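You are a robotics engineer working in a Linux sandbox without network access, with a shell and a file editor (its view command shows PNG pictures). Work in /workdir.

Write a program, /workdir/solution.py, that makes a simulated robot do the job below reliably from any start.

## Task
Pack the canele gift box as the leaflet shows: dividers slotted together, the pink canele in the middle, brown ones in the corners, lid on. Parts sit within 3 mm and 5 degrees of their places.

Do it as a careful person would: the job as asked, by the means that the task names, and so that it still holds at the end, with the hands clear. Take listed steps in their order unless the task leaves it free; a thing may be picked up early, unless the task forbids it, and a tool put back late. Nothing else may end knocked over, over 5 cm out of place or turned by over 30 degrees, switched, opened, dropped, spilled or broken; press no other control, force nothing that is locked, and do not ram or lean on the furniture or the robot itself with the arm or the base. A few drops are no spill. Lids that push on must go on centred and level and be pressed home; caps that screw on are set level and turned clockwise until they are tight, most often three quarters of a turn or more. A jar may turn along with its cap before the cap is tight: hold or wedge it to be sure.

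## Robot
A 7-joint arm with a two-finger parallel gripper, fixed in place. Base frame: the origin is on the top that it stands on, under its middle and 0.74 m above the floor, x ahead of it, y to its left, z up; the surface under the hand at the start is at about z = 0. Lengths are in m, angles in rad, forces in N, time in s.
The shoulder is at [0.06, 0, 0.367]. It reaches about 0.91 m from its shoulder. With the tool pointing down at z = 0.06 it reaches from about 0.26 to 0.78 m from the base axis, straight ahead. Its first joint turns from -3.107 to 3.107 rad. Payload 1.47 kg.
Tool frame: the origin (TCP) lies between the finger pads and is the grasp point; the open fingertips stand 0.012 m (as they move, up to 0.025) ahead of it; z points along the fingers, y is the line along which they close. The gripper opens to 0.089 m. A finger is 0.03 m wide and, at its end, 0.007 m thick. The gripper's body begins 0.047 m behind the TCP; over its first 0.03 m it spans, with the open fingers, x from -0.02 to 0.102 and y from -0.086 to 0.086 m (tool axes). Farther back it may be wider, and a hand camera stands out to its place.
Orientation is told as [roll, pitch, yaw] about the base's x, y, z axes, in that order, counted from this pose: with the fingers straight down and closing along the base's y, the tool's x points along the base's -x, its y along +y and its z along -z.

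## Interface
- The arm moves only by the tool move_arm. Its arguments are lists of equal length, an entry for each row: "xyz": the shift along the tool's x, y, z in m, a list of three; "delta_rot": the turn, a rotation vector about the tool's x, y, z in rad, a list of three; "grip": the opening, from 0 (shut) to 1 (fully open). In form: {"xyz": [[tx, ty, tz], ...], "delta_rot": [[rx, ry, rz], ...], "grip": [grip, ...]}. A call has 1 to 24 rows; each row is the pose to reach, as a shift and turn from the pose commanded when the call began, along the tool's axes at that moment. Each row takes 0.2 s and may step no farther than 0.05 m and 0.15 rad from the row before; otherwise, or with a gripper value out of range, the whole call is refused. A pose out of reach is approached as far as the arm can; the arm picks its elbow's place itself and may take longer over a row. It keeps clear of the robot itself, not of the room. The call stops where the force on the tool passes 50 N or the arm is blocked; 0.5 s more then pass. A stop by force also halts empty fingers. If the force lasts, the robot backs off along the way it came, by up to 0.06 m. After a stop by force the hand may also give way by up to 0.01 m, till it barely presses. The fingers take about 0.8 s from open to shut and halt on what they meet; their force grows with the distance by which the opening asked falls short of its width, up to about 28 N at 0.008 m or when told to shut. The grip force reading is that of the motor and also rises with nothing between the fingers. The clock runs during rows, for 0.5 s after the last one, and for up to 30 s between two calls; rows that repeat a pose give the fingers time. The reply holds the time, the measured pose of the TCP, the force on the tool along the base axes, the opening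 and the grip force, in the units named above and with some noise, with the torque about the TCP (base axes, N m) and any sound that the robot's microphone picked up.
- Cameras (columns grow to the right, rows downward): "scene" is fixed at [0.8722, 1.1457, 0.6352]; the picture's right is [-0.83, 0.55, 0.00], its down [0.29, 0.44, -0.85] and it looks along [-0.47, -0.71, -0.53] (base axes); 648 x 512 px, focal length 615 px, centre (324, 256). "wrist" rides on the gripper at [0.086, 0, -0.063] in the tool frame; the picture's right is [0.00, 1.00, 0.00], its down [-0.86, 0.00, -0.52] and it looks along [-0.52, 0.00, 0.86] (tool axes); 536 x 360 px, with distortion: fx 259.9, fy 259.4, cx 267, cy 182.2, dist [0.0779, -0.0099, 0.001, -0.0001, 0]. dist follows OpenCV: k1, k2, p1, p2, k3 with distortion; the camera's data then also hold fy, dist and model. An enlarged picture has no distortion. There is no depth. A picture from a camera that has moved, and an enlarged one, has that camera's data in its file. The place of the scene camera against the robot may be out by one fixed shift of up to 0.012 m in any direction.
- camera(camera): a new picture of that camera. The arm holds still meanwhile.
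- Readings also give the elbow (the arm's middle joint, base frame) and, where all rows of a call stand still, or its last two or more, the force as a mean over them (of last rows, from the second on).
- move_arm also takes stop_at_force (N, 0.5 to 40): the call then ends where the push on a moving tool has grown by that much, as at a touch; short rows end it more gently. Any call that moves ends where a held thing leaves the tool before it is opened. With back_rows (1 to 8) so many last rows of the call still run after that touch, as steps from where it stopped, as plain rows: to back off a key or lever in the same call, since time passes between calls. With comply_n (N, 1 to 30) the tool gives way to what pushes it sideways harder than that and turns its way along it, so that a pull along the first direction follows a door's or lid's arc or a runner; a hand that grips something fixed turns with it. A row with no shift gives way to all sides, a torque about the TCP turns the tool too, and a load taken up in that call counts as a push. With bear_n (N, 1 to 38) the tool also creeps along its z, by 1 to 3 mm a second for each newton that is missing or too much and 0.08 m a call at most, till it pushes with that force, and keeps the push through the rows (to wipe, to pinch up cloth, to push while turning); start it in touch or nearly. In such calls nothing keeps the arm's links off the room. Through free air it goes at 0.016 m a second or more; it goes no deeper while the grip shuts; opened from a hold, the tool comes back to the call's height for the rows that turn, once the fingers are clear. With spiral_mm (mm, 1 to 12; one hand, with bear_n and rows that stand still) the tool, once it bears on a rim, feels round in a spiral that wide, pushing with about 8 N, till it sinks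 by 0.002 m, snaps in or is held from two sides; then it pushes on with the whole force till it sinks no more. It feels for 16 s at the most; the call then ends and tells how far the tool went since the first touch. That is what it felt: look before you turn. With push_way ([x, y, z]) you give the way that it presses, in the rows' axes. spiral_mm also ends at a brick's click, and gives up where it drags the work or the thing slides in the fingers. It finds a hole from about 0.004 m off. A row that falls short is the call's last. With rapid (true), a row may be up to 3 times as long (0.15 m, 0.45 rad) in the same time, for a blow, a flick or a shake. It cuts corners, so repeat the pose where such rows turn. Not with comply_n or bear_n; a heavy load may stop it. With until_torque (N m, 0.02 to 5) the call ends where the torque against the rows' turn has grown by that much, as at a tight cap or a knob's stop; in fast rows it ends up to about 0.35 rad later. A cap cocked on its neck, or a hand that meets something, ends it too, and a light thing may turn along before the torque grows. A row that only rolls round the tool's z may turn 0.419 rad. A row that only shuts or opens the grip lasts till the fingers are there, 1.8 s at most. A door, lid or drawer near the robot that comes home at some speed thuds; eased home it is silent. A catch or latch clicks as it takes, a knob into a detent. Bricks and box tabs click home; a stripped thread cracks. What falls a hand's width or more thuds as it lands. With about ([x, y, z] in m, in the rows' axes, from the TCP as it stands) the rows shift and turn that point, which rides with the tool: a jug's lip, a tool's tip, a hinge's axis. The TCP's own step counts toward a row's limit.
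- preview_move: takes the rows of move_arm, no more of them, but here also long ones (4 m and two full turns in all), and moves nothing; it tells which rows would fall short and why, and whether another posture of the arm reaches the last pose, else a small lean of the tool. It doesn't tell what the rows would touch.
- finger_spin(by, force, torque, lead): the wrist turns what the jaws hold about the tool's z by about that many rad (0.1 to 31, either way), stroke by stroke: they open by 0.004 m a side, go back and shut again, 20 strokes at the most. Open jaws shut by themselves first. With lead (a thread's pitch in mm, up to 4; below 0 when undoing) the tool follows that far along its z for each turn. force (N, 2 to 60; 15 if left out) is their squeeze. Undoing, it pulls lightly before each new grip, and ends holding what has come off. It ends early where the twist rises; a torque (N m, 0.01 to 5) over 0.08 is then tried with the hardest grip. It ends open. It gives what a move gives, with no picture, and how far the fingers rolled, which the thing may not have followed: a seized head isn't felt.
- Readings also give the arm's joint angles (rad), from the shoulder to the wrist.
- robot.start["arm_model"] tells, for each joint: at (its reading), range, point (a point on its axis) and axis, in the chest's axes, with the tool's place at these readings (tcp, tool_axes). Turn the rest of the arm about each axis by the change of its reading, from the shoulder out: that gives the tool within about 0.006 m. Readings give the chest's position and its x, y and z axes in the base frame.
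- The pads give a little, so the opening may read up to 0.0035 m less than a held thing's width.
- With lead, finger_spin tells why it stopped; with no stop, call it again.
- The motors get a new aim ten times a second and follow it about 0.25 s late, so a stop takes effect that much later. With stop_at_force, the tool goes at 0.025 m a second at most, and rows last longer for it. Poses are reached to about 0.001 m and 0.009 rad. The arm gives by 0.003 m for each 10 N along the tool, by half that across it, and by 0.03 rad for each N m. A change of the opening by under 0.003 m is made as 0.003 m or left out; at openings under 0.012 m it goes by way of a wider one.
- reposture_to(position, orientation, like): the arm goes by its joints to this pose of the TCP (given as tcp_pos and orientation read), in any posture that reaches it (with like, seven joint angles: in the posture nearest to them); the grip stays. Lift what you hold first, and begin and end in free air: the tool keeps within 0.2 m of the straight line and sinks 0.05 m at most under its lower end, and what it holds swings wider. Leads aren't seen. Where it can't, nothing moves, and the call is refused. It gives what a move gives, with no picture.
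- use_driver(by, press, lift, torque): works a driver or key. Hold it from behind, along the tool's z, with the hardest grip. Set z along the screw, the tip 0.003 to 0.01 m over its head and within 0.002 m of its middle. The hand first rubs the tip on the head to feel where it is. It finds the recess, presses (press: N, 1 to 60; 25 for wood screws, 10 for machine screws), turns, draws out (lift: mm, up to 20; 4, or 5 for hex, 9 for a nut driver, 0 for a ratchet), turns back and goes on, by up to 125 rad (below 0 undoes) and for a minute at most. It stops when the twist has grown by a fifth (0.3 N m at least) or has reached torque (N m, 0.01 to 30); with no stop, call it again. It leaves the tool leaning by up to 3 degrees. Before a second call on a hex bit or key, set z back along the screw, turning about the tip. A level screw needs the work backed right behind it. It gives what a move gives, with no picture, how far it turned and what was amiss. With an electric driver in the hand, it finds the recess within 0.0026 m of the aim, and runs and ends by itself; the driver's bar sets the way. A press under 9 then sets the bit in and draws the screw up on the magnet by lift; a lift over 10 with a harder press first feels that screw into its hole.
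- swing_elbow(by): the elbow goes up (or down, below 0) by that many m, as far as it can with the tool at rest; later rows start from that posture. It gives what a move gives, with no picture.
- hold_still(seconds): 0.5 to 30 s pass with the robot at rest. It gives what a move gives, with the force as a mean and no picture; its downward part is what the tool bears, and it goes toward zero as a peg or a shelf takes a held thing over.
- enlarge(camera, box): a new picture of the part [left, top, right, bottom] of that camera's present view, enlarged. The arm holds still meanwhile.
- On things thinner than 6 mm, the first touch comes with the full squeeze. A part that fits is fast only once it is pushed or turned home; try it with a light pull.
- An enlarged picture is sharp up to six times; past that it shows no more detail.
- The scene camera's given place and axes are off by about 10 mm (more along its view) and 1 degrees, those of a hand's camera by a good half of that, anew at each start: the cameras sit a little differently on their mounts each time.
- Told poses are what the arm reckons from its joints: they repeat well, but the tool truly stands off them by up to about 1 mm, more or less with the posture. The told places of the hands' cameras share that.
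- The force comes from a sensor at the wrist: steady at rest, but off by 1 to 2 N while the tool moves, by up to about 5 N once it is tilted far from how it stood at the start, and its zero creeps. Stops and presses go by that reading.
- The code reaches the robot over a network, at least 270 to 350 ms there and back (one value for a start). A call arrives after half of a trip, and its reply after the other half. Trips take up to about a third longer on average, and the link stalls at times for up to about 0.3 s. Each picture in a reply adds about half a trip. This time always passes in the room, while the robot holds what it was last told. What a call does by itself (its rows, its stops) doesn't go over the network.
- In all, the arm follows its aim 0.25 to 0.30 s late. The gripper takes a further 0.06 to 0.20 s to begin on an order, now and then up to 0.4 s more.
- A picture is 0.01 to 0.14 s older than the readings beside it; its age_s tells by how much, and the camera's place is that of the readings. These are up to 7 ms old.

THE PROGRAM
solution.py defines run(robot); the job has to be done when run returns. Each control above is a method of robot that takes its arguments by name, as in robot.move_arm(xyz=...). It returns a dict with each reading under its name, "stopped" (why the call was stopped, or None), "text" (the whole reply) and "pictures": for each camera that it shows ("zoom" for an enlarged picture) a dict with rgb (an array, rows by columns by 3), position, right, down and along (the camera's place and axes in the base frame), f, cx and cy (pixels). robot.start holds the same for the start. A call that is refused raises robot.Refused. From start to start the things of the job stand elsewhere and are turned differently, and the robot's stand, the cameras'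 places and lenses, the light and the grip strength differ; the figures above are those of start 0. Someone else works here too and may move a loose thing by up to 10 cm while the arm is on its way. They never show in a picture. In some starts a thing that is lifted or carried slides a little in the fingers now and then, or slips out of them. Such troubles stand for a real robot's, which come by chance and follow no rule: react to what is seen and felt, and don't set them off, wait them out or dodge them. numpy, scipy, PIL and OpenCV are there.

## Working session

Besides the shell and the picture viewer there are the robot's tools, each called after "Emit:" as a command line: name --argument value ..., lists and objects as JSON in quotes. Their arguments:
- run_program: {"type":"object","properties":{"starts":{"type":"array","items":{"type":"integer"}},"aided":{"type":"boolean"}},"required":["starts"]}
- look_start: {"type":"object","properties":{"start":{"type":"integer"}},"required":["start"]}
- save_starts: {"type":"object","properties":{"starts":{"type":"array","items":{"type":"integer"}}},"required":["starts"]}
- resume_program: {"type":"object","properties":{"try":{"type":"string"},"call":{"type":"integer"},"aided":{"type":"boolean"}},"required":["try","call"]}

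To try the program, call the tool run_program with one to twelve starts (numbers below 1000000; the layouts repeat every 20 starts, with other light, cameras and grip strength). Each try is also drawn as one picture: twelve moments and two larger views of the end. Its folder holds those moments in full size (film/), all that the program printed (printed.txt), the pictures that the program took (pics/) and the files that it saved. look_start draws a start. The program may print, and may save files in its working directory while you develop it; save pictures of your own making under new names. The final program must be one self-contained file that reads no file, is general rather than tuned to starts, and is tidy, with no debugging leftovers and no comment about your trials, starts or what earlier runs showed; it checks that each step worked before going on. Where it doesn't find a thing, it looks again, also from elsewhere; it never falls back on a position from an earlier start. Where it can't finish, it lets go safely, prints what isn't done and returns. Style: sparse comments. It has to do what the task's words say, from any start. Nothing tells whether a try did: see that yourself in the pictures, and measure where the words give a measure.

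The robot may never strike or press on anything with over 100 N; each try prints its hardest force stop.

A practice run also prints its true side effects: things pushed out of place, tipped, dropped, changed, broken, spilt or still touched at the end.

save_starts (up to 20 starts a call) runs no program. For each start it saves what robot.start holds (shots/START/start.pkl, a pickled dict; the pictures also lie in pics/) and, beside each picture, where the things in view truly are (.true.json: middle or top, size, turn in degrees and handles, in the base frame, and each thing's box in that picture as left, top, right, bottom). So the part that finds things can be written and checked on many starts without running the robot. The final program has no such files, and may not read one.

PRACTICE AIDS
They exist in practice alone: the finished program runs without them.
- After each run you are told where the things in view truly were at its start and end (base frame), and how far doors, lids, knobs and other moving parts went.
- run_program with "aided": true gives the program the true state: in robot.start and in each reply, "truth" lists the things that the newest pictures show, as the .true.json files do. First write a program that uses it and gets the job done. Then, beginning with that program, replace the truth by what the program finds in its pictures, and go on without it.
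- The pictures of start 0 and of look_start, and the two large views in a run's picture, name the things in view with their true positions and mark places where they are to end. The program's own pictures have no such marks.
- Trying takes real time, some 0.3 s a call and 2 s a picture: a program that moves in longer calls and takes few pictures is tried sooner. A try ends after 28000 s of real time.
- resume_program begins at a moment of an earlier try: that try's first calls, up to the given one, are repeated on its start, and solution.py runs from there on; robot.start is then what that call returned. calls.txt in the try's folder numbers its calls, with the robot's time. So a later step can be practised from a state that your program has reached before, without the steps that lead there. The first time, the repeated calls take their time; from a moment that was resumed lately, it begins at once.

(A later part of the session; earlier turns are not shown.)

```bash
cd /workdir; cat src/c_task.py | sed -n 1,420p
```

```text
# ---------------------------------------------------------------- the job

# Places in the box, whose x points away from the leaflet
DIVIDER_PLACES = [("white", upright(x * SLOT, 0, BOX_FLOOR, QUARTER)) for x in (-1, 1)] \
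    + [("red", upright(0, y * SLOT, BOX_FLOOR)) for y in (-1, 1)]
CANELE_PLACES = [(colour, upright(x * CELL, y * CELL, BOX_FLOOR)) for colour, cells in (
    ("pink", [(0, 0)]), ("green", [(0, 1), (1, 0), (-1, 0), (0, -1)]),
    ("brown", [(1, 1), (-1, 1), (1, -1), (-1, -1)])) for x, y in cells]

# A fallen divider is laid across a corner of the box, where a finger gets under it.
ON_ITS_FACE = frame((0, DIVIDER_HIGH / 2, 0), (QUARTER, 0, 0))
ACROSS_CORNER = upright(0.04, -0.04, BOX_RIM + DIVIDER_THICK / 2, QUARTER / 2)

CANELE_HOLD = 0.0275  # the pads begin here, so that they stay above the dividers
CANELE_OPENING = 0.043
PINCH = {"pink": 0.0291, "green": 0.0297, "brown": 0.0297}
STOUTER = 0.004  # a canele's foot and its length, against its top
UPSIDE_DOWN = frame((0, 0, CANELE_HIGH), (np.pi, 0, 0))
ALL_ROUND = np.radians(np.arange(-165, 166, 15))
TRIES = 7


def canele_grasp(pose, facing, tilt):
    """The hand with the top of the canele between its pads."""
    hand = hand_at(apply(pose, (0, 0, CANELE_HOLD)), facing, tilt)
    lean = lean_in(between(hand, pose))
    return hand @ frame((0.015 * np.clip(lean / 0.9, -1, 1), 0, 0.006 * ramp(abs(lean), 0.6, 1.2) - fingertip(0.036)))


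def lean_in(held):
    """How far a held thing's axis is turned from the fingers' roots toward the camera."""
    return np.arctan2(held[0, 2], -held[2, 2])


def setting_down(held, spot, facing, tilt):
    """The hand's pose with the held canele resting on the spot."""
    hand = hand_at((0, 0, 0), facing, tilt)
    foot = apply(hand @ held, CANELE_POINTS)[:, 2].min() - CANELE_PROFILE[0][1]
    return frame(spot - np.r_[apply(hand, held[:3, 3])[:2], foot]) @ hand


def knob_grasp(lid, facing, tilt):
    """The hand with the lower corner of its pads just over the lid, beside the knob's axis."""
    facing -= yaw_of(lid)
    corner = (0, 0, LID_TOP + 0.003) - heading(facing) * (0.015 - 0.014 * tilt)
    return lid @ hand_at(corner, facing, tilt) @ frame((0.015, 0, -fingertip(0.024)))


class Packer:
    def __init__(self, robot):
        self.robot = robot
        self.arm = Arm(robot)
        self.lens = Lens()
        self.wrist = robot.start["pictures"]["wrist"]
        self.camera_in_hand = between(self.arm.pose, View(self.wrist, self.lens).told)
        self.box = self.leaflet = self.lid_first_seen = None
        self.last_seen = {}
        self.approached = []
        self.caneles = []
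        self.vacated = []
        self.slotted = []
        self.packed = {}
        self.disturbed = False
        self.way_back = []
        self.in_doubt = False

    # ------------------------------------------------------------ looking

    def look(self, points=None):
        """A wrist picture, enlarged to these points."""
        size = np.array(self.wrist["rgb"].shape[1::-1], float)
        corner, extent = np.zeros(2), size
        if points is not None:
            local = apply(np.linalg.inv(self.arm.pose @ self.camera_in_hand @ self.lens.mount), points)
            pixels = self.wrist["f"] * local[:, :2] / local[:, 2:] + (self.wrist["cx"], self.wrist["cy"])
            pixels = np.clip(pixels, 0, size)
            extent = size * np.clip(1.08 * (np.ptp(pixels, axis=0) / size).max(), 0.2, 1)
            corner = np.clip((pixels.min(0) + pixels.max(0) - extent) / 2, 0, size - extent)
        box = [int(round(v)) for v in np.r_[corner, corner + extent]]
        view = View(self.robot.enlarge(camera="wrist", box=box)["pictures"]["zoom"], self.lens)
        for side in (-1, 1):
            view = view.without(finger_points(self.arm.width, side), self.arm.pose)
        return view

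    def look_at(self, pose, half, high):
        return self.look(pose[:3, 3] + corners((-half, half), (-half, half), (0, high)))

    @property
    def outward(self):
        return yaw_of(self.box)

    def overview(self, spot):
        spot = polar(max(radius_of(spot), 0.3), bearing(spot))
        excess = radius_of(spot) - 0.62
        facing = self.outward if excess < 0 else bearing(spot)
        hands = [vantage(spot, 0.34, way, 0.26 + np.clip(2 * excess, 0, 0.5) - less)
                 for less in (0, 0.15) for way in (facing, bearing(spot))]
        self.arm.rise(0.1)
        self.arm.travel(min(hands, key=self.arm.chain.strain), FULL_OPENING)
        return self.look()

    def behind_leaflet(self, pose):
        if self.leaflet is None:
            return False
        x, y = between(self.leaflet, pose)[:2, 3]
        return x < 0.012 and abs(y) < LEAFLET_HALF + 0.02

    def in_box(self, pose, margin=0.0):
        return abs(between(self.box, pose)[:2, 3]).max() < BOX_OUTER + margin

    def search(self, kind, spotted):
        """Looks where things of this kind were last seen, then all along the table."""
        def visits(pose):
            return sum(apart(pose, earlier) < 0.015 for earlier in self.approached)

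        spots = [apply(self.box, (x, y, 0)) for x in (0, 0.12) for y in (0.22, -0.22, 0.42, -0.42, 0)]
        spots = [spot for spot in spots if radius_of(spot) < 0.9]
        if kind in self.last_seen:
            near = self.last_seen[kind]
            spots = [near] + sorted(spots, key=lambda spot: np.linalg.norm(spot - near))
        found = []
        for spot in spots:
            found += [pose for pose in spotted(self.overview(spot), spot) if not self.behind_leaflet(pose)]
            if found and min(map(visits, found)) < 3:
                break
        if not found:
            raise Trouble(f"no {kind} is to be seen")
        self.approached.append(min(found, key=visits))
        return self.approached[-1]

    # ------------------------------------------------------------ room

    def clearance(self, hand, opening, caneles=()):
        """How near the arm comes to the table, the leaflet and these caneles."""
        points, thickness = arm_points(hand, opening)
        z = points[:, 2]
        gaps = [z]
        if self.leaflet is not None:
            x, y, _ = apply(np.linalg.inv(self.leaflet), points).T
            gaps.append(np.max([x * np.cos(LEAFLET_LEAN) + z * np.sin(LEAFLET_LEAN),
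                                abs(y) - LEAFLET_HALF, z - LEAFLET_HIGH], 0))
        for pose in caneles:
            gaps.append(np.maximum(np.linalg.norm(points[:, :2] - pose[:2, 3], axis=1) - 0.019, z - 0.048))
        return (np.min(gaps, 0) - thickness).min()

    def sunk_in_box(self, hand):
        """How far the open fingers at this pose reach under the top of the box and its dividers."""
        points = apply(np.linalg.inv(self.box), arm_points(hand, CANELE_OPENING)[0])
        depths = BOX_RIM + 1.5 * MM - points[abs(points[:, :2]).max(1) < BOX_OUTER + MM, 2]
        return depths.max(initial=0.0)

    def choose(self, hands, room, caneles=(), lift=0.0):
        """Of these hand poses, one that has room and is in easy reach, also when lifted."""
        bounds = [min(self.clearance(hand, CANELE_OPENING, caneles), room) - 0.001 * abs(wrap(yaw_of(hand) - self.outward))
                  for hand in hands]
        best, merit = None, -np.inf
        for bound, hand in sorted(zip(bounds, hands), key=lambda pair: -pair[0]):
            if bound > merit and self.clearance(hand, CANELE_OPENING) > 0:
                strain = max(self.arm.chain.strain(hand), self.arm.chain.strain(raised(hand, lift)))
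                if strain < 1 and bound - 0.004 * strain > merit:
                    best, merit = hand, bound - 0.004 * strain
        if best is None:
            raise OutOfReach("the arm does not get there")
        return best

    def turn_to(self, spot, distance, tilts, facings):
        hands = [vantage(spot, distance, facing, tilt) for tilt in tilts for facing in facings]
        self.arm.travel(self.choose(hands, 0.02), CANELE_OPENING)

    def look_closely(self, pose, distance, tilts, facings):
        self.turn_to(pose[:3, 3], distance, tilts, facings)
        return self.look_at(pose, 0.034, CANELE_HIGH)

    def look_down_on(self, pose):
        return self.look_closely(pose, 0.19, [0.35], self.outward + ALL_ROUND)

    def past_obstacles(self, view, pose):
        """The view without the walls, dividers and caneles that stand in front of this pose."""
        for side in (self.box, self.box @ upright(0, 0, 0, QUARTER)):
            eye, thing = between(side, view.camera)[0, 3], between(side, pose)[0, 3]
            for x in (-BOX_INNER - 0.002, -SLOT, SLOT, BOX_INNER + 0.002):
                if (eye - x) * (thing - x) < 0 and self.in_box(pose, 0.03):
                    view = view.without(corners((x - 0.003, x + 0.003), (-BOX_OUTER, BOX_OUTER), (0, BOX_RIM)), side)
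        for other in self.others(pose):
            if apart(other, view.camera) < apart(pose, view.camera):
                view = view.without(CANELE_POINTS, other)
        return view

    # ------------------------------------------------------------ the box

    def spot_box(self, view, centre, span):
        fits = recognise(view, BOX, centre, span, ROUGH, (-0.02, -0.01, 0, 0.01, 0.02), 1.5 * MM, 2)
        return fits[0].pose if fits and fits[0].match > 0.8 and fits[0].count > 30 else None

    def find_box(self):
        scene = self.robot.start["pictures"]["scene"]
        middle = bearing(np.array(scene["position"]) - np.array(scene["along"]) * scene["position"][2] / scene["along"][2])
        self.arm.rise(0.36)
        for radius in (0.52, 0.62):
            for facing in middle + np.array([0, -0.45, 0.45, -0.9, 0.9]):
                spot = polar(radius, facing)
                self.arm.take_posture(vantage(spot, 0.45, facing, 0.26))
                box = self.spot_box(self.look(), spot, 0.3)
                if box is not None:
                    self.take_box_pose(box, facing)
                    return
        raise Trouble("the box is not to be seen")

    def take_box_pose(self, pose, outward):
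        self.box = upright(*pose[:2, 3], 0, outward + wrap(yaw_of(pose) - outward, QUARTER))

    def get_bearings(self):
        """Finds the box and the leaflet, and calibrates the camera on the box from several sides."""
        self.lens.mount = np.eye(4)
        self.find_box()
        for facing in self.outward + np.array([0, -1, 1]) * QUARTER:
            self.arm.travel(vantage(self.box[:3, 3], 0.42, facing, 0.1), FULL_OPENING)
            wide = self.look()
            self.leaflet = find_leaflet(wide, self.box)
            if self.leaflet is not None:
                self.take_box_pose(self.box, yaw_of(self.leaflet))
                break
        views, poses = [], []
        for turn, ahead, aside, height in ((-1, 0.03, -0.03, 0.17), (0, 0.04, 0.06, 0.2), (1, 0.03, 0.03, 0.17),
                                           (0, 0.025, 0.035, 0.11), (0, 0.025, -0.035, 0.11)):
            side = self.box @ upright(0, 0, 0, turn * QUARTER)
            self.arm.travel(hand_at(apply(side, (ahead, aside, height)), yaw_of(side)), FULL_OPENING)
            views.append(self.look_at(self.box, 0.115, BOX_RIM))
            poses.append(self.spot_box(views[-1], self.box[:2, 3], 0.04))
            if poses[-1] is None:
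                raise Trouble("the box is no longer where it was")
        box, match = calibrate(views, poses)
        if match < 0.7:
            raise Trouble("the pictures of the box do not agree")
        self.take_box_pose(box, self.outward)
        steps = np.linspace(-0.05, 0.05, 11)
        pixels = views[1].project(corners(steps, steps, [BOX_FLOOR]), self.box)[0]
        self.lens.tint = np.array([np.nanmedian(views[1].sample(views[1].chroma[..., k], pixels)) for k in (0, 1)])
        wide.classify()
        self.leaflet = find_leaflet(wide, self.box) if self.leaflet is not None else None
        for kind, model in (("divider", DIVIDERS["red"]), ("canele", CANELES["green"])):
            for pose in scan(wide, model, self.box[:2, 3], 0.35, STAND_TOP, 1):
                self.last_seen[kind] = pose[:3, 3]

    def track_box(self, view):
        """Updates the box's pose from this picture; tells whether it showed the box."""
        found = fit([view], BOX, self.box, STANDING, (0.004, 0.002, 0.0015), 0.7 * MM)
        if found.match < 0.55 or found.doubt[:2].max() > 0.5 * MM:
            fits = recognise(view, BOX, self.box[:2, 3], 0.14, STANDING, tolerance=0.7 * MM, most=5)
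            if not fits or fits[0].match < 0.65 or fits[0].count < 20 or fits[0].doubt[:2].max() > 0.5 * MM:
                return False
            found = fits[0]
        self.disturbed |= bool(self.packed) and apart(found.pose, self.box) > 0.005
        self.take_box_pose(found.pose, self.outward)
        return True

    def inspect(self):
        """A picture of the box from straight above."""
        self.arm.rise(0.1)
        for distance, half in ((0.28, 0.115), (0.4, 0.25), (0.28, 0.115), (0.34, 0.25), (0.28, 0.115)):
            self.arm.travel(vantage(self.box[:3, 3], distance, self.outward, 0.35), FULL_OPENING)
            before = self.box
            view = self.look_at(self.box, half, CANELE_HIGH)
            if self.track_box(view) and apart(before, self.box) < 0.015 and half < 0.2:
                return view
        raise Trouble("the box is not to be seen")

    def line_up(self, hover):
        """Goes to hover(), a pose over the box, until a picture from there confirms the box's place."""
        for _ in range(4):
            self.arm.move(hover(), 0.03, eased=True)
            before = self.box
            if not self.track_box(self.look()):
                self.arm.move(hand_at(apply(self.box, (0.06, 0, 0.22)), self.outward), 0.03, eased=True)
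                if not self.track_box(self.look()):
                    break
                if apart(before, self.box) < 0.002:
                    self.arm.move(hover(), 0.03, eased=True)
                    return
            elif apart(before, self.box) < 0.01:
                return
        raise Trouble("the box is not to be seen")

    # ------------------------------------------------------------ dividers

    def handy(self, pose):
        """The divider's pose, with the end that suits the wrist as its x."""
        return min((pose, pose @ upright(0, 0, 0, np.pi)),
                   key=lambda p: abs(wrap(yaw_of(p) - (self.outward + wrap(bearing(p[:3, 3]) - self.outward) / 2))))

    def spot_dividers(self, view, spot, colour, models):
        """Those of this colour that are not packed yet."""
        lids = scan(view, LID, spot, 0.3, most=1)
        packed = [self.box @ place for kind, place in self.slotted if kind == colour]
        found = []
        for pose in (pose for model in models for pose in scan(view, model[colour], spot, 0.2, STAND_TOP)):
            ribbon = any(apart(pose, lid) < LID_HALF for lid in lids)
            offsets = [between(other, pose) for other in found + packed]
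            repeat = any(abs(offset[1, 3]) < 0.014 and abs(offset[1, 0]) < 0.15 for offset in offsets)
            if not (ribbon or repeat or self.behind_leaflet(pose)):
                found.append(pose)
        return found

    def racked_dividers(self, view, spot, colour):
        return [pose for pose in self.spot_dividers(view, spot, colour, [DIVIDERS]) if not self.in_box(pose)
                and fit([view], DIVIDERS[colour], pose, STANDING, (0.004, 0.002), MM).match > 0.3]

    def divider_grasp(self, pose):
        """The hand in the divider's axes: the camera sees past its end, and the fingers lean where it is far away."""
        overhang = max(DIVIDER_HALF + 0.005 - (self.camera_in_hand @ self.lens.mount)[0, 3], 0)
        grasps = [hand_at((overhang, 0, DIVIDER_HIGH / 2 + 0.015 * tilt), 0, tilt) @ frame((0, 0, -fingertip(0)))
                  for tilt in (0, 0.1, 0.2, 0.3, 0.4)]
        return min(grasps, key=lambda grasp: self.arm.chain.strain(pose @ grasp))

    def fetch_divider(self, colour):
        """Takes a divider of this colour and returns its pose in the hand."""
        model = DIVIDERS[colour]
        pose = self.handy(self.search("divider", lambda view, spot: self.racked_dividers(view, spot, colour)))
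        for _ in range(3):
            self.arm.travel(pose @ frame((0.012, 0, 0.052)) @ self.divider_grasp(pose), 0.018)
            view = self.look(apply(pose, corners((-0.09, 0.1), (-0.02, 0.02), (0, DIVIDER_HIGH))))
            poses = scan(view, model, pose[:2, 3], 0.012, STAND_TOP, 1)
            if not poses:
                raise Trouble(f"the {colour} divider is no longer there")
            found = fit([view], model, self.handy(poses[0]), (0, 0.005, 0, 0, 0, 0.05), (0.005, 0.003, 0.0015))
            aside, pose = abs(between(pose, found.pose)[1, 3]), end_on(view, colour, found.pose)
            if pose is None:
                break
            if aside < 0.003 and found.match > 0.35:
                self.last_seen["divider"] = pose[:3, 3]
                self.last_seen["loose divider"] = (pose[:3, 3] + self.box[:3, 3]) / 2
                self.last_seen.setdefault("lid", self.box[:3, 3] + 2 * (pose[:3, 3] - self.box[:3, 3]))
                return self.take_divider(pose)
        raise Trouble(f"the {colour} divider is not clearly seen")

    def take_divider(self, pose, opening=0.018, dip=0.0):
        """Takes it by its faces. With dip, the fingers come in that much lower and lift it into the pose."""
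        grasp = self.divider_grasp(pose)
        self.arm.move(raised(pose @ frame((0, 0, 0.022 + dip)) @ grasp, -dip), opening=opening)
        if self.arm.move(raised(pose @ grasp, -dip), 0.004, touch=5):
            raise Blocked("the fingers met something beside the divider")
        self.arm.rise(self.arm.aim[2, 3] + dip, 0.003)
        self.way_back = [self.arm.aim]
        self.arm.grip(0)
        if not 0.0015 < self.arm.width < 0.006:
            raise Trouble("the fingers missed the divider")
        held = np.linalg.inv(grasp)
        held[[0, 2], 3] = between(self.arm.pose, pose)[[0, 2], 3]
        self.arm.rise(0.09, 0.012)
        return held

    def locate_divider(self, colour):
        """The loose one that is nearest to the box, however it lies."""
        def nearest(view, spot):
            poses = self.spot_dividers(view, spot, colour, [LYING_DIVIDERS, DIVIDERS])
            return sorted(poses, key=lambda pose: apart(pose, self.box))[:1]

        self.inspect()
        guess = self.search("loose divider", nearest)
        views = []
        for aside in (-0.075, 0, 0.075):
            self.turn_to(apply(guess, (0, aside, 0)), 0.25, [0.35], self.outward + ALL_ROUND)
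            views.append(self.look_at(guess, 0.1, DIVIDER_HIGH))
        found = fit_divider(views, colour, guess)
        self.last_seen["loose divider"] = found.pose[:3, 3]
        if found.match < 0.6:
            raise Trouble(f"the {colour} divider is not clearly seen")
        return found.pose

    def take_upright(self, pose):
        pose = self.handy(pose)
        self.arm.travel(raised(pose @ self.divider_grasp(pose), 0.05), 0.009)
        try:
            return self.take_divider(pose, 0.009)
        except Blocked:
            if not self.in_box(pose):
                self.arm.rise(0.09, 0.01)
                side = self.box @ upright(0, 0, 0, QUARTER * (1 + np.sign(between(self.box, pose)[1, 3])))
                inside = hand_at(apply(side, (0, 0.066, BOX_RIM - 0.01 + fingertip(0))), self.outward)
                self.arm.sweep(inside, 0.028 * side[:3, 1])
            raise

    def lay_across_corner(self, face, along):
        """Takes a lying divider by its long edges, that far from its middle."""
        def strain(option):
            grasp, rest = option
            return max(self.arm.chain.strain(pose @ grasp) for pose in (face, raised(face, 0.06), rest))

        roll = np.arcsin(face[2, 1]) if along else 0  # at a free end, upright fingers get down to its lower edge
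        face = face @ frame(turn=(-roll, 0, 0))
        face[2, 3] = max(face[2, 3] - abs(np.sin(roll)) * DIVIDER_HIGH / 2, DIVIDER_THICK / 2)
        # Taken from the other end, it has to go by way of the next corner.
        under, tips = -DIVIDER_THICK / 2 - MM, frame((0, 0, -fingertip(0.03)))
        options = [(hand_at((along, 0, under + 0.012 * abs(tilt)), 2 * turn, tilt) @ tips,
                    self.box @ upright(0, 0, 0, turn) @ ACROSS_CORNER)
                   for turn in (0, QUARTER) for tilt in (0, 0.15, -0.15, 0.3, -0.3)]
        grasp, rest = min(options, key=lambda option: max(strain(option), 0.8))
        hand = face @ grasp
        self.arm.travel(raised(hand @ frame((0, 0, -0.01)), 0.04), 0.033)
        if not self.arm.move(hand @ frame((0, 0, -0.01)), 0.003, touch=3) and self.arm.move(hand, 0.0015, touch=3):
            self.arm.move(raised(self.arm.aim, MM / 2))
        if self.arm.height > hand[2, 3] + 0.004:
            raise Blocked("the fingers met something beside the divider")
        self.way_back = [self.arm.aim]
        self.arm.grip(DIVIDER_HIGH * np.cos(roll) - 0.004)
        if not self.arm.holding:
            raise Blocked("the fingers missed the divider's edges")
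        self.arm.rise(0.1, 0.01)
        self.last_seen["loose divider"] = self.box[:3, 3]
        self.arm.travel(raised(rest @ grasp, 0.03))
        self.arm.move(raised(rest @ grasp, -0.002), 0.002, touch=3)
        self.arm.grip(0.034)

    def fetch_lying(self, face):
        """Brings it across the corner, or first pushes an end of it out from between the box and the rack."""
        beside = apply(np.linalg.inv(face), [self.box[:3, 3], self.last_seen.get("divider", self.box[:3, 3])])[:, 0]
        short, way = min((max(way * beside) + 0.045, way) for way in (-1, 1))
        try:
```

```bash
cd /workdir; cat src/c_task.py | sed -n 420,861p
```

```text
        try:
            self.lay_across_corner(face, 0.068 * way if short < 0.005 else 0)
        except Blocked:
            if self.in_box(face) or short < -0.03:
                raise
            self.arm.rise(0.09, 0.01)
            behind = apply(face, (-way * (DIVIDER_HALF + 0.02), -0.006 * face[2, 1], -0.002))
            hand = self.choose([hand_at(behind + (0, 0, fingertip(0)), yaw_of(face) + turn) for turn in (0, np.pi)], 0)
            self.arm.sweep(hand, way * face[:3, 0] * np.clip(short + 0.01, 0.025, 0.055))

    def recover_divider(self, colour):
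        """Takes a divider that may have fallen and returns its pose in the hand."""
        for _ in range(6):
            pose = self.locate_divider(colour)
            if tilt_of(pose) < LEANING:
                return self.take_upright(pose)
            face = pose @ upright(0, 0, 0, np.pi * (pose[2, 1] < 0)) @ np.linalg.inv(ON_ITS_FACE)
            if abs(face[2, 1]) < 0.21:
                face = face @ frame(turn=(-face[2, 1], 0, 0))
            offset = between(self.box @ ACROSS_CORNER, face)
            if np.linalg.norm(offset[:3, 3]) < 0.01 and np.linalg.norm(turn_of(offset)) < 0.25:
                pose = face @ ON_ITS_FACE @ frame(turn=(-QUARTER / 2, 0, 0))
                self.arm.travel(raised(pose @ self.divider_grasp(pose), 0.05), 0.027)
                return self.take_divider(pose, 0.027, 0.013)
            self.fetch_lying(face)
        raise Trouble(f"the {colour} divider does not lie where it can be taken")

    def divider_in_hand(self, colour, held):
        """The pads centre it, so only its place along them is searched widely."""
        pose = self.arm.pose @ held
        view = self.look(apply(pose, corners((0.02, 0.1), (-0.01, 0.01), (0, DIVIDER_HIGH))))
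        found = fit([view], DIVIDERS[colour], pose, (0, 0.0005, 0, 0, 0, 0.008), [MM, MM])
        pose = end_on(view, colour, found.pose)
        if found.match < 0.35 or pose is None:
            raise Trouble("the divider is not in the fingers as it was")
        return between(self.arm.pose, pose)

    def insert_divider(self, colour, place, held):
        """Lets it into its slots and tells whether it was felt to reach the floor."""
        def home():
            return self.handy(self.box @ place) @ np.linalg.inv(held)

        for offsets in (((0, 0), (1, 0), (-1, 0), (0, 1), (0, -1)), ((0, 0), (1, 1), (1, -1), (-1, 1), (-1, -1)),
                        ((0, 0), (2, 0), (-2, 0), (3, 0), (-3, 0))):
            self.line_up(lambda: raised(home() @ frame((0.02, 0, 0)), 0.06))
            held = self.divider_in_hand(colour, held)
            goal = home()
            self.arm.move(raised(goal, 0.036), 0.02)
            for x, y in offsets:
                aim = goal @ frame((x * 1.2 * MM, y * 1.2 * MM, 0))
                if not self.arm.move(raised(aim, 0.016), 1.3 * MM, touch=3):
                    touched = self.arm.move(raised(aim, -0.003), 0.002, touch=5)
                    short = self.arm.height - goal[2, 3]
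                    if short < 0.018:  # it is between its ribs and finds the notches best when it is let go
                        self.arm.grip(0.013)
                        return touched and short < 1.5 * MM
                self.arm.rise(goal[2, 3] + 0.03, 0.005)
        raise Trouble("the divider does not go in")

    def press_divider(self, place):
        """Presses on it and tells whether it is down."""
        top = self.handy(self.box @ place) @ frame((0, 0, DIVIDER_HIGH + fingertip(0))) @ FINGERS_DOWN
        self.arm.move(raised(top, 0.025), opening=0)
        self.arm.move(raised(top, -0.002), 0.002, touch=8)
        down = self.arm.height < top[2, 3] + 0.0025
        self.arm.rise(0.09)
        return down

    def divider_sits(self, colour, place):
        view = self.inspect()
        found = fit([view], DIVIDERS[colour], self.box @ place, (0.001, 0.003, 0, 0, 0, 0.02), (0.003, 0.0015), MM)
        hue = DIVIDERS[colour].probes[0][0]
        ends = [view.share(hue, corners(np.linspace(x, x + 0.03, 7), [0], [DIVIDER_HIGH - MM]), found.pose)
                for x in (-0.07, 0.04)]
        return found.match > 0.35 and min(ends) > 0.4 and apart(found.pose, self.box @ place) < 0.003

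    def pack_divider(self, colour, place):
        if not (self.in_doubt and self.divider_sits(colour, place) and self.press_divider(place)):
            held = self.recover_divider(colour) if self.in_doubt else self.fetch_divider(colour)
            down = self.insert_divider(colour, place, held)
            if not (self.divider_sits(colour, place) and (down or self.press_divider(place))):
                raise Trouble("the divider is not down in its slots")
        self.slotted.append((colour, place))

    # ------------------------------------------------------------ caneles

    def spot_caneles(self, view, spot, colour):
        seen = [(kind, pose) for kind, model in CANELES.items() for pose in scan(view, model, spot, 0.25, STAND_TOP)]
        self.caneles = [pose for _, pose in seen if not self.in_box(pose)]
        loose = [pose for kind, pose in seen if kind == colour and not self.in_box(pose)
                 and fit([view], CANELES[kind], pose, SLIDING, (0.005, 0.003), 1.5 * MM).match > 0.35]
        return sorted(loose, key=lambda pose: apart(pose, self.box))

    def stray_canele(self, colour):
        """Where a canele of this colour is in the box, other than one that is packed, or None."""
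        done = [self.box @ place for kind, place in self.packed.values() if kind == colour]
        for pose in scan(self.inspect(), CANELES[colour], self.box[:2, 3], 0.1, 0.016):
            if self.in_box(pose, 0.005) and all(apart(pose, cell) > 0.014 for cell in done):
                return pose
        return None

    def others(self, pose):
        packed = [self.box @ place for _, place in self.packed.values()]
        return [other for other in self.caneles + packed if apart(other, pose) > 0.025]

    def locate_canele(self, colour, guess):
        """Its pose from close pictures, exactly upright if it stands."""
        inside = self.in_box(guess)
        model = (CANELES_IN_SHADE if inside else CANELES)[colour]
        views = [self.look_down_on(guess)]
        poses = scan(views[0], model, guess[:2, 3], 0.02, guess[2, 3], 1)
        if not poses:
            raise Trouble(f"the {colour} canele is no longer there")
        guess = poses[0]
        views.append(self.past_obstacles(self.look_closely(guess, 0.16, (-0.2, -0.35), self.outward + ALL_ROUND), guess))
        rough = max((fit(views, model, raised(guess, z), (0.01, 0.01, 0.01, 0, 0, 0), (0.01, 0.005, 0.002), 0.9 * MM)
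                     for z in (0, -0.01, 0.012, 0.024)), key=lambda found: found.match).pose
        leaning = fit(views, model, rough, (0.005, 0.005, 0.005, 0.2, 0.2, 0), tolerance=0.9 * MM)
        level = BOX_FLOOR if inside else min((0.0, STAND_TOP), key=lambda z: abs(z - rough[2, 3]))
        standing = fit(views, model, upright(*rough[:2, 3], level), SLIDING, tolerance=0.9 * MM)
        if standing.match > 0.6 and tilt_of(leaning.pose) < 0.14:
            return standing.pose
        facings = yaw_of(self.arm.aim) + np.array([-1.6, -1.1, 1.1, 1.6])
        views.append(self.past_obstacles(self.look_closely(rough, 0.18, (-0.2, -0.35), facings), rough))
        middle = frame((0, 0, CANELE_HIGH / 2))
        turns = [lean * heading(k * np.pi / 4) for lean in (0.5, QUARTER, np.pi - 0.5) for k in range(8)]
        fits = [fit(views, model, rough @ middle @ frame(turn=turn) @ np.linalg.inv(middle),
                    (0.008, 0.008, 0.008, 0.3, 0.3, 0), tolerance=0.9 * MM) for turn in turns + [(0, 0, 0), (np.pi, 0, 0)]]
        if inside and colour == "brown":
            fits.append(fit(views, BROWN_FOOT, upright(*rough[:2, 3], level) @ UPSIDE_DOWN, SLIDING, tolerance=0.9 * MM))
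        best = max(fits, key=lambda found: found.match)
        if best.match < 0.45:
            raise Trouble(f"the {colour} canele is not clearly seen")
        return best.pose

    def take_canele(self, pose, hand, pinch):
        """Closes on it and returns its pose in the hand."""
        self.arm.move(raised(hand, 0.016 + 0.025 * np.sin(tilt_of(pose))), 0.03, opening=CANELE_OPENING)
        self.arm.move(hand, 0.002, touch=3)
        if self.arm.height > hand[2, 3] + (0.008 if tilt_of(pose) > 0 else 0.002):
            raise Trouble("the fingers met something beside the canele")
        self.way_back = [self.arm.aim]
        self.arm.grip(pinch)
        if not self.arm.holding:
            raise Trouble("the fingers missed the canele")
        held = between(self.arm.pose, pose)
        held[1, 3] -= apply(held, (0, 0, CANELE_HIGH / 2))[1]
        return held

    def set_canele(self, goal):
        if self.arm.move(raised(goal, 0.005), 0.003, touch=3) and self.arm.height > goal[2, 3] + 0.014:
            raise Trouble("the canele met something on its way down")
        self.arm.move(raised(goal, -0.3 * MM), 0.7 * MM, touch=2.5)
        self.arm.grip(CANELE_OPENING - 0.002)
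        self.arm.rise(goal[2, 3] + 0.02, 0.005)

    def take_any_way(self, colour, pose):
        """Takes a canele by its upper end or else, if it lies, by both ends. Returns also the tilt that rights it."""
        others = self.others(pose)
        topsy = tilt_of(pose) > 2.0
        upper = pose @ UPSIDE_DOWN if topsy else pose
        lean, towards = tilt_of(upper), np.arctan2(upper[1, 2], upper[0, 2])
        facings = ALL_ROUND if lean < 0.15 else [towards] if lean > 0.6 and not topsy else [towards, towards + np.pi]
        hands = [canele_grasp(upper, facing, tilt) for tilt in (-0.35, -0.2, 0, 0.2) for facing in facings]
        hands = [hand for hand in hands if self.arm.chain.strain(hand) < 0.9]
        sunk = [self.sunk_in_box(hand) for hand in hands]
        if hands and (min(sunk) < 0.003 or lean < 1.1):
            hands = [raised(hand, depth) for hand, depth in zip(hands, sunk) if depth < max(min(sunk), 0.002) + MM]
            held = self.take_canele(pose, self.choose(hands, 0.004, others, 0.07), PINCH[colour] + topsy * STOUTER)
            # It comes upright by itself from half a radian.
            lean = wrap(lean_in(held) - 1) + 1
            return held, 0.75 if topsy else np.clip(lean - np.clip(lean - 0.35, 0, 0.45), -0.35, 1.1)
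        middle = apply(pose, (0, 0, CANELE_HIGH / 2)) + (0, 0, fingertip(0.036))
        hands = [hand_at(middle, towards + turn) for turn in (-QUARTER, QUARTER)]
        hand = self.choose([raised(hand, self.sunk_in_box(hand)) for hand in hands], 0.004, others, 0.07)
        return self.take_canele(pose, hand, PINCH[colour] + STOUTER), 0.0

    def move_canele(self, colour, pose):
        """Moves one that cannot be taken from above to a free spot, as upright as the hand can turn it."""
        others = self.others(pose)
        # Only where a canele has been is there sure to be something under it.
        spots = [spot + shift for shift in [0, *ring(0.015, 0, 6)] for spot in self.vacated + [pose[:3, 3]]]
        spots = [spot for spot in spots if radius_of(spot) > 0.25 and not self.in_box(frame(spot), 0.05)
                 and all(apart(frame(spot), other) > 0.055 for other in others)][:4]
        if not spots:
            raise Trouble("there is no room to set the canele down")
        held, tilt = self.take_any_way(colour, pose)
        self.arm.rise(self.arm.height + 0.07, 0.01)
        # A hand that leans far has to point back and aside, or the wrist flips and the elbow swings down.
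        turns = (-2.3, -2.0, -1.7, 1.7, 2.0, 2.3) if tilt > 0.36 else ALL_ROUND
        goal = self.choose([setting_down(held, spot, bearing(spot) + turn, tilt) for spot in spots for turn in turns],
                           0.04, others, 0.07)
        upright_hand = hand_at(goal[:3, 3] + (0, 0, 0.08), yaw_of(goal))
        self.arm.travel(upright_hand)
        self.arm.travel(raised(goal, 0.06))
        self.arm.move(raised(goal, 0.02), 0.01)
        self.set_canele(goal)
        self.arm.rise(goal[2, 3] + 0.06)
        self.arm.travel(upright_hand)
        return upright(*apply(goal @ held, (0, 0, 0.01))[:2], STAND_TOP)

    def fetch_canele(self, colour):
        """Takes a canele of this colour from above and returns its pose in the hand."""
        pose = self.stray_canele(colour) if self.in_doubt else None
        if pose is None:
            pose = self.search("canele", lambda view, spot: self.spot_caneles(view, spot, colour))
        if not any(pose is other for other in self.caneles):
            board = self.last_seen.get("canele", pose[:3, 3])
            self.spot_caneles(self.overview(board), board, colour)
        for _ in range(5):
            pose = self.locate_canele(colour, pose)
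            hand = None
            if tilt_of(pose) == 0:
                with suppress(OutOfReach):
                    hand = self.choose([canele_grasp(pose, facing, 0) for facing in self.outward + ALL_ROUND],
                                       0.008, self.others(pose), 0.05)
            if hand is not None:
                held = self.take_canele(pose, hand, PINCH[colour])
                if not self.in_box(pose):
                    self.vacated.append(pose[:3, 3])
                    self.last_seen["canele"] = np.mean(self.vacated, 0)
                self.arm.rise(0.11, 0.01)
                return held
            pose = self.move_canele(colour, pose)
        raise Trouble(f"the {colour} canele does not stand where it can be taken")

    def canele_home(self, place, held):
        return setting_down(held, (self.box @ place)[:3, 3], self.outward, 0)

    def canele_in_cell(self, colour, place):
        """Where the canele stands in this cell, or None."""
        for _ in range(2):
            before = self.box
            self.arm.rise(0.09)
            view = self.look_down_on(self.box @ place)
            self.inspect()
            if apart(before, self.box) < 0.003:
                break
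        cell, model = self.box @ place, CANELES_IN_SHADE[colour]
        poses = scan(view, model._replace(probes=model.probes[:3]), cell[:2, 3], 0.012, BOX_FLOOR, 1)
        if not poses:
            return None
        found = max((fit([view], model, guess, SLIDING, tolerance=MM) for guess in (cell, poses[0])),
                    key=lambda found: found.match)
        return found.pose if found.match > 0.58 else None

    def pack_canele(self, number):
        colour, place = CANELE_PLACES[number]
        self.packed.pop(number, None)
        pose = self.canele_in_cell(colour, place) if self.in_doubt else None
        if pose is None:
            held = self.fetch_canele(colour)
            over = upright(max(place[0, 3], 0.02), place[1, 3], BOX_FLOOR + 0.055)
            self.line_up(lambda: self.canele_home(over, held))
            goal = self.canele_home(place, held)
            self.arm.move(raised(goal, 0.045), 0.02, eased=True)
            if not self.arm.holding:
                raise Trouble("the canele is not in the fingers")
            self.set_canele(goal)
            pose = self.canele_in_cell(colour, place)
        for limit in (0.0018, 0.002, 0.0022, 0.0025):
            if pose is None:
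                break
            if apart(pose, self.box @ place) < limit:
                self.packed[number] = colour, place
                return
            held = self.take_canele(pose, canele_grasp(pose, self.outward, 0), PINCH[colour])
            self.arm.rise(self.arm.height + 0.005, 0.002)
            self.set_canele(self.canele_home(place, held))
            pose = self.canele_in_cell(colour, place)
        raise Trouble(f"the {colour} canele does not stand in the middle of its cell")

    def check_caneles(self):
        """Goes over the cells once more if anything may have upset them."""
        view = self.inspect()
        self.in_doubt = True
        for number, (colour, place) in enumerate(CANELE_PLACES):
            if self.disturbed or not view.share(colour, ring(0.009, 0.034, 12), self.box @ place) > 0.5:
                self.pack_canele(number)
        self.disturbed = False

    # ------------------------------------------------------------ the lid

    def lid_home(self, held):
        """The hand's pose with the lid on the box, from the side that leaves the arm most room."""
        hands = [self.box @ upright(0, 0, BOX_FLOOR, k * QUARTER) @ np.linalg.inv(held) for k in range(4)]
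        return max(hands, key=lambda hand: min(self.clearance(hand, 0.04), 0.04) - 0.02 * abs(wrist_turn(hand))
                   - 0.02 * self.arm.chain.strain(raised(hand, 0.05)))

    def spot_lids(self, view, spot):
        fits = [fit_lid(view, guess) for z in (0, 0.025) for guess in scan(view, LID, spot, 0.25, z, 2)]
        return [found.pose for found in sorted(fits, key=lambda found: -found.count) if found.match > 0.6]

    def draw_lid_in(self, lid):
        """Slides a lid that lies out of reach back the way it was moved, or toward the arm."""
        inward = -heading(bearing(lid[:3, 3]))
        way = self.lid_first_seen[:3, 3] - lid[:3, 3]
        way = 0.03 * inward if np.linalg.norm(way) < 0.03 else way * min(1, 0.06 / np.linalg.norm(way))
        edge = (LID_HALF - 0.02) / abs(inward @ lid[:3, :3]).max()
        hand = hand_at(lid[:3, 3] + edge * inward + (0, 0, LID_TOP - 0.004), bearing(lid[:3, 3]), 0.8)
        self.arm.sweep(hand @ frame((0.015, 0, -fingertip(0))), way, 0.002)

    def take_lid(self, lid):
        """Takes it by the knob and returns its pose in the hand."""
        def merit(choice):
            hand = knob_grasp(lid, *choice)
            room = min(self.clearance(pose, 0.04) for pose in (hand, self.lid_home(between(hand, lid))))
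            strain = max(self.arm.chain.strain(raised(hand, z)) for z in (0, 0.07))
            return min(room, 0.04) - 0.02 * abs(choice[0] - radial) - 0.03 * choice[1] - 0.03 * strain - (strain > 1)

        radial = bearing(lid[:3, 3])
        turns = (-0.4, -0.2, 0, 0.2, 0.4) if radius_of(lid[:3, 3]) > 0.6 else np.arange(-1.8, 1.9, 0.3)
        facing, tilt = max(((radial + turn, tilt) for turn in turns for tilt in (0.65, 0.8, 0.9, 1.0)), key=merit)
        if self.lid_first_seen is None:
            self.lid_first_seen = lid
        if merit((facing, tilt)) < -1 and radius_of(lid[:3, 3]) > 0.6:
            self.draw_lid_in(lid)
            raise Trouble("the lid is out of reach")
        self.arm.travel(knob_grasp(lid, facing, tilt) @ frame((0.02, 0, -0.05)), 0.06)
        found = fit_lid(self.look(), lid)
        if found.match < 0.55:
            raise Trouble("the lid is no longer there")
        hand = knob_grasp(found.pose, facing, tilt)
        self.arm.move(raised(hand, 0.03), opening=0.045)
        if self.arm.move(hand, 0.004, touch=5):
            raise Trouble("the fingers met something beside the knob")
        self.way_back = [self.arm.aim]
        self.arm.grip(0)
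        if not 0.017 < self.arm.width < 0.03:
            raise Trouble("the fingers missed the knob")
        held = between(self.arm.pose, found.pose)
        self.arm.move(raised(self.arm.aim, 0.07), 0.015)
        return held

    def carry_lid(self, held):
        """Brings it to the box without passing over the leaflet's foot."""
        x, y = between(self.box, self.arm.pose @ held)[:2, 3]
        stations = [frame(self.box[:3, :3] @ (0.0, np.sign(y) * 0.2, 0.1)) @ self.lid_home(held)]
        if x < 0:
            stations.insert(0, frame(self.box[:3, :3] @ (-x, np.sign(y) * 0.7 * x, 0)) @ self.arm.aim)
        for station in stations:
            self.arm.move(station, 0.025, eased=True)
            self.way_back.append(station)

    def lid_in_hand(self, held):
        found = fit([self.look()], LID, self.arm.pose @ held, (0.005, 0.005, 0.005, 0.05, 0.05, 0.05), tolerance=0.8 * MM)
        if found.match < 0.45:
            raise Trouble("the lid is not in the fingers as it was")
        return between(self.arm.pose, found.pose)

    def release_lid(self):
        self.arm.grip(0.045)
        self.arm.move(raised(self.arm.aim, 0.04), 0.015)

    def lower_lid(self, held):
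        for x, y in ((0, 0), (1, 0), (-1, 0), (0, 1), (0, -1), (0, 0)):
            self.arm.move(raised(self.lid_home(held), 0.05), 0.025, eased=True)
            held = self.lid_in_hand(held)
            goal = frame(self.box[:3, :3] @ (x * 1.3 * MM, y * 1.3 * MM, 0)) @ self.lid_home(held)
            self.arm.move(raised(goal, 0.044), 0.01)
            if self.arm.move(raised(goal, 0.018), 1.3 * MM, touch=3):
                if self.arm.height > goal[2, 3] + 0.031:
                    raise Trouble("the lid met something above the box")
            else:
                self.arm.move(raised(goal, -0.004), 0.002, touch=8)
                if self.arm.height < goal[2, 3] + 0.004:
                    self.release_lid()
                    return
        raise Trouble("the lid does not go on")

    def lay_lid_aside(self, lid):
        """Puts it on the caneles' empty board."""
        held = self.lid_in_hand(self.take_lid(lid))
        x, y, _ = np.mean(self.vacated[:len(CANELE_PLACES)], 0)
        goal = self.choose([upright(x, y, STAND_TOP, yaw) @ np.linalg.inv(held) for yaw in ALL_ROUND], 0.04, lift=0.09)
        self.arm.move(raised(goal, 0.09), 0.025, eased=True)
        self.arm.move(raised(goal, 0.01), 0.01)
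        self.arm.move(raised(goal, -0.012), 0.002, touch=4)
        self.release_lid()
        self.last_seen["lid"] = np.array([x, y, 0])

    def lid_sits(self):
        self.arm.rise(0.12)
        self.arm.travel(vantage(self.box[:3, 3], 0.33, self.outward, 0.35), FULL_OPENING)
        view = self.look_at(self.box, 0.125, 0.07)
        fits = recognise(view, LID, self.box[:2, 3], 0.05, TILTED, (BOX_FLOOR, 0.02, BOX_RIM), most=1)
        return fits and fits[0].match > 0.6 and abs(fits[0].pose[2, 3] - BOX_FLOOR) < 0.0025 and tilt_of(fits[0].pose) < 0.035

    def pack_lid(self):
        if self.in_doubt:
            if self.lid_sits():
                return
            lid = self.search("lid", self.spot_lids)
            if lid[2, 3] != 0 and self.in_box(lid, 0.11):
                self.lay_lid_aside(lid)
            self.check_caneles()
        held = self.take_lid(self.search("lid", self.spot_lids))
        self.carry_lid(held)
        self.lower_lid(self.lid_in_hand(held))
        if not self.lid_sits():
            raise Trouble("the lid is not home")

    # ------------------------------------------------------------ all of it

    def let_go(self):
        """Puts back what is in the fingers and lifts the hand."""
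        if self.arm.holding and self.way_back:
            taken_at = self.way_back[0]
            with suppress(Trouble):
                self.arm.rise(taken_at[2, 3] + 0.06, 0.01)
                for station in self.way_back[:0:-1] + [raised(taken_at, 0.06)]:
                    self.arm.move(station, 0.025, eased=True)
                self.arm.move(taken_at, 0.002, touch=3)
        with suppress(Trouble):
            self.arm.grip(min(self.arm.width + 0.012, FULL_OPENING))
            self.arm.rise(0.12)

    def persist(self, step, *args):
        for attempt in range(TRIES):
            self.in_doubt = attempt > 0
            try:
                return step(*args)
            except (Trouble, self.robot.Refused):
                self.disturbed |= bool(self.packed) and self.in_box(self.arm.pose, 0.12)
                self.let_go()
                if attempt == TRIES - 1:
                    raise


def run(robot):
    packer = Packer(robot)
    steps = [("finding the box", packer.get_bearings, ())]
    steps += [(f"a {place[0]} divider", packer.pack_divider, place) for place in DIVIDER_PLACES]
    steps += [(f"a {place[0]} canele", packer.pack_canele, (k,)) for k, place in enumerate(CANELE_PLACES)]
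    steps += [("the check of the caneles", packer.check_caneles, ()), ("the lid", packer.pack_lid, ())]
    for number, (_, step, args) in enumerate(steps):
        try:
            packer.persist(step, *args)
        except (Trouble, robot.Refused) as trouble:
            print(f"Stopped, as {trouble}. Not done: {', '.join(name for name, _, _ in steps[number:])}.")
            return
    print("The gift box is packed.")
```

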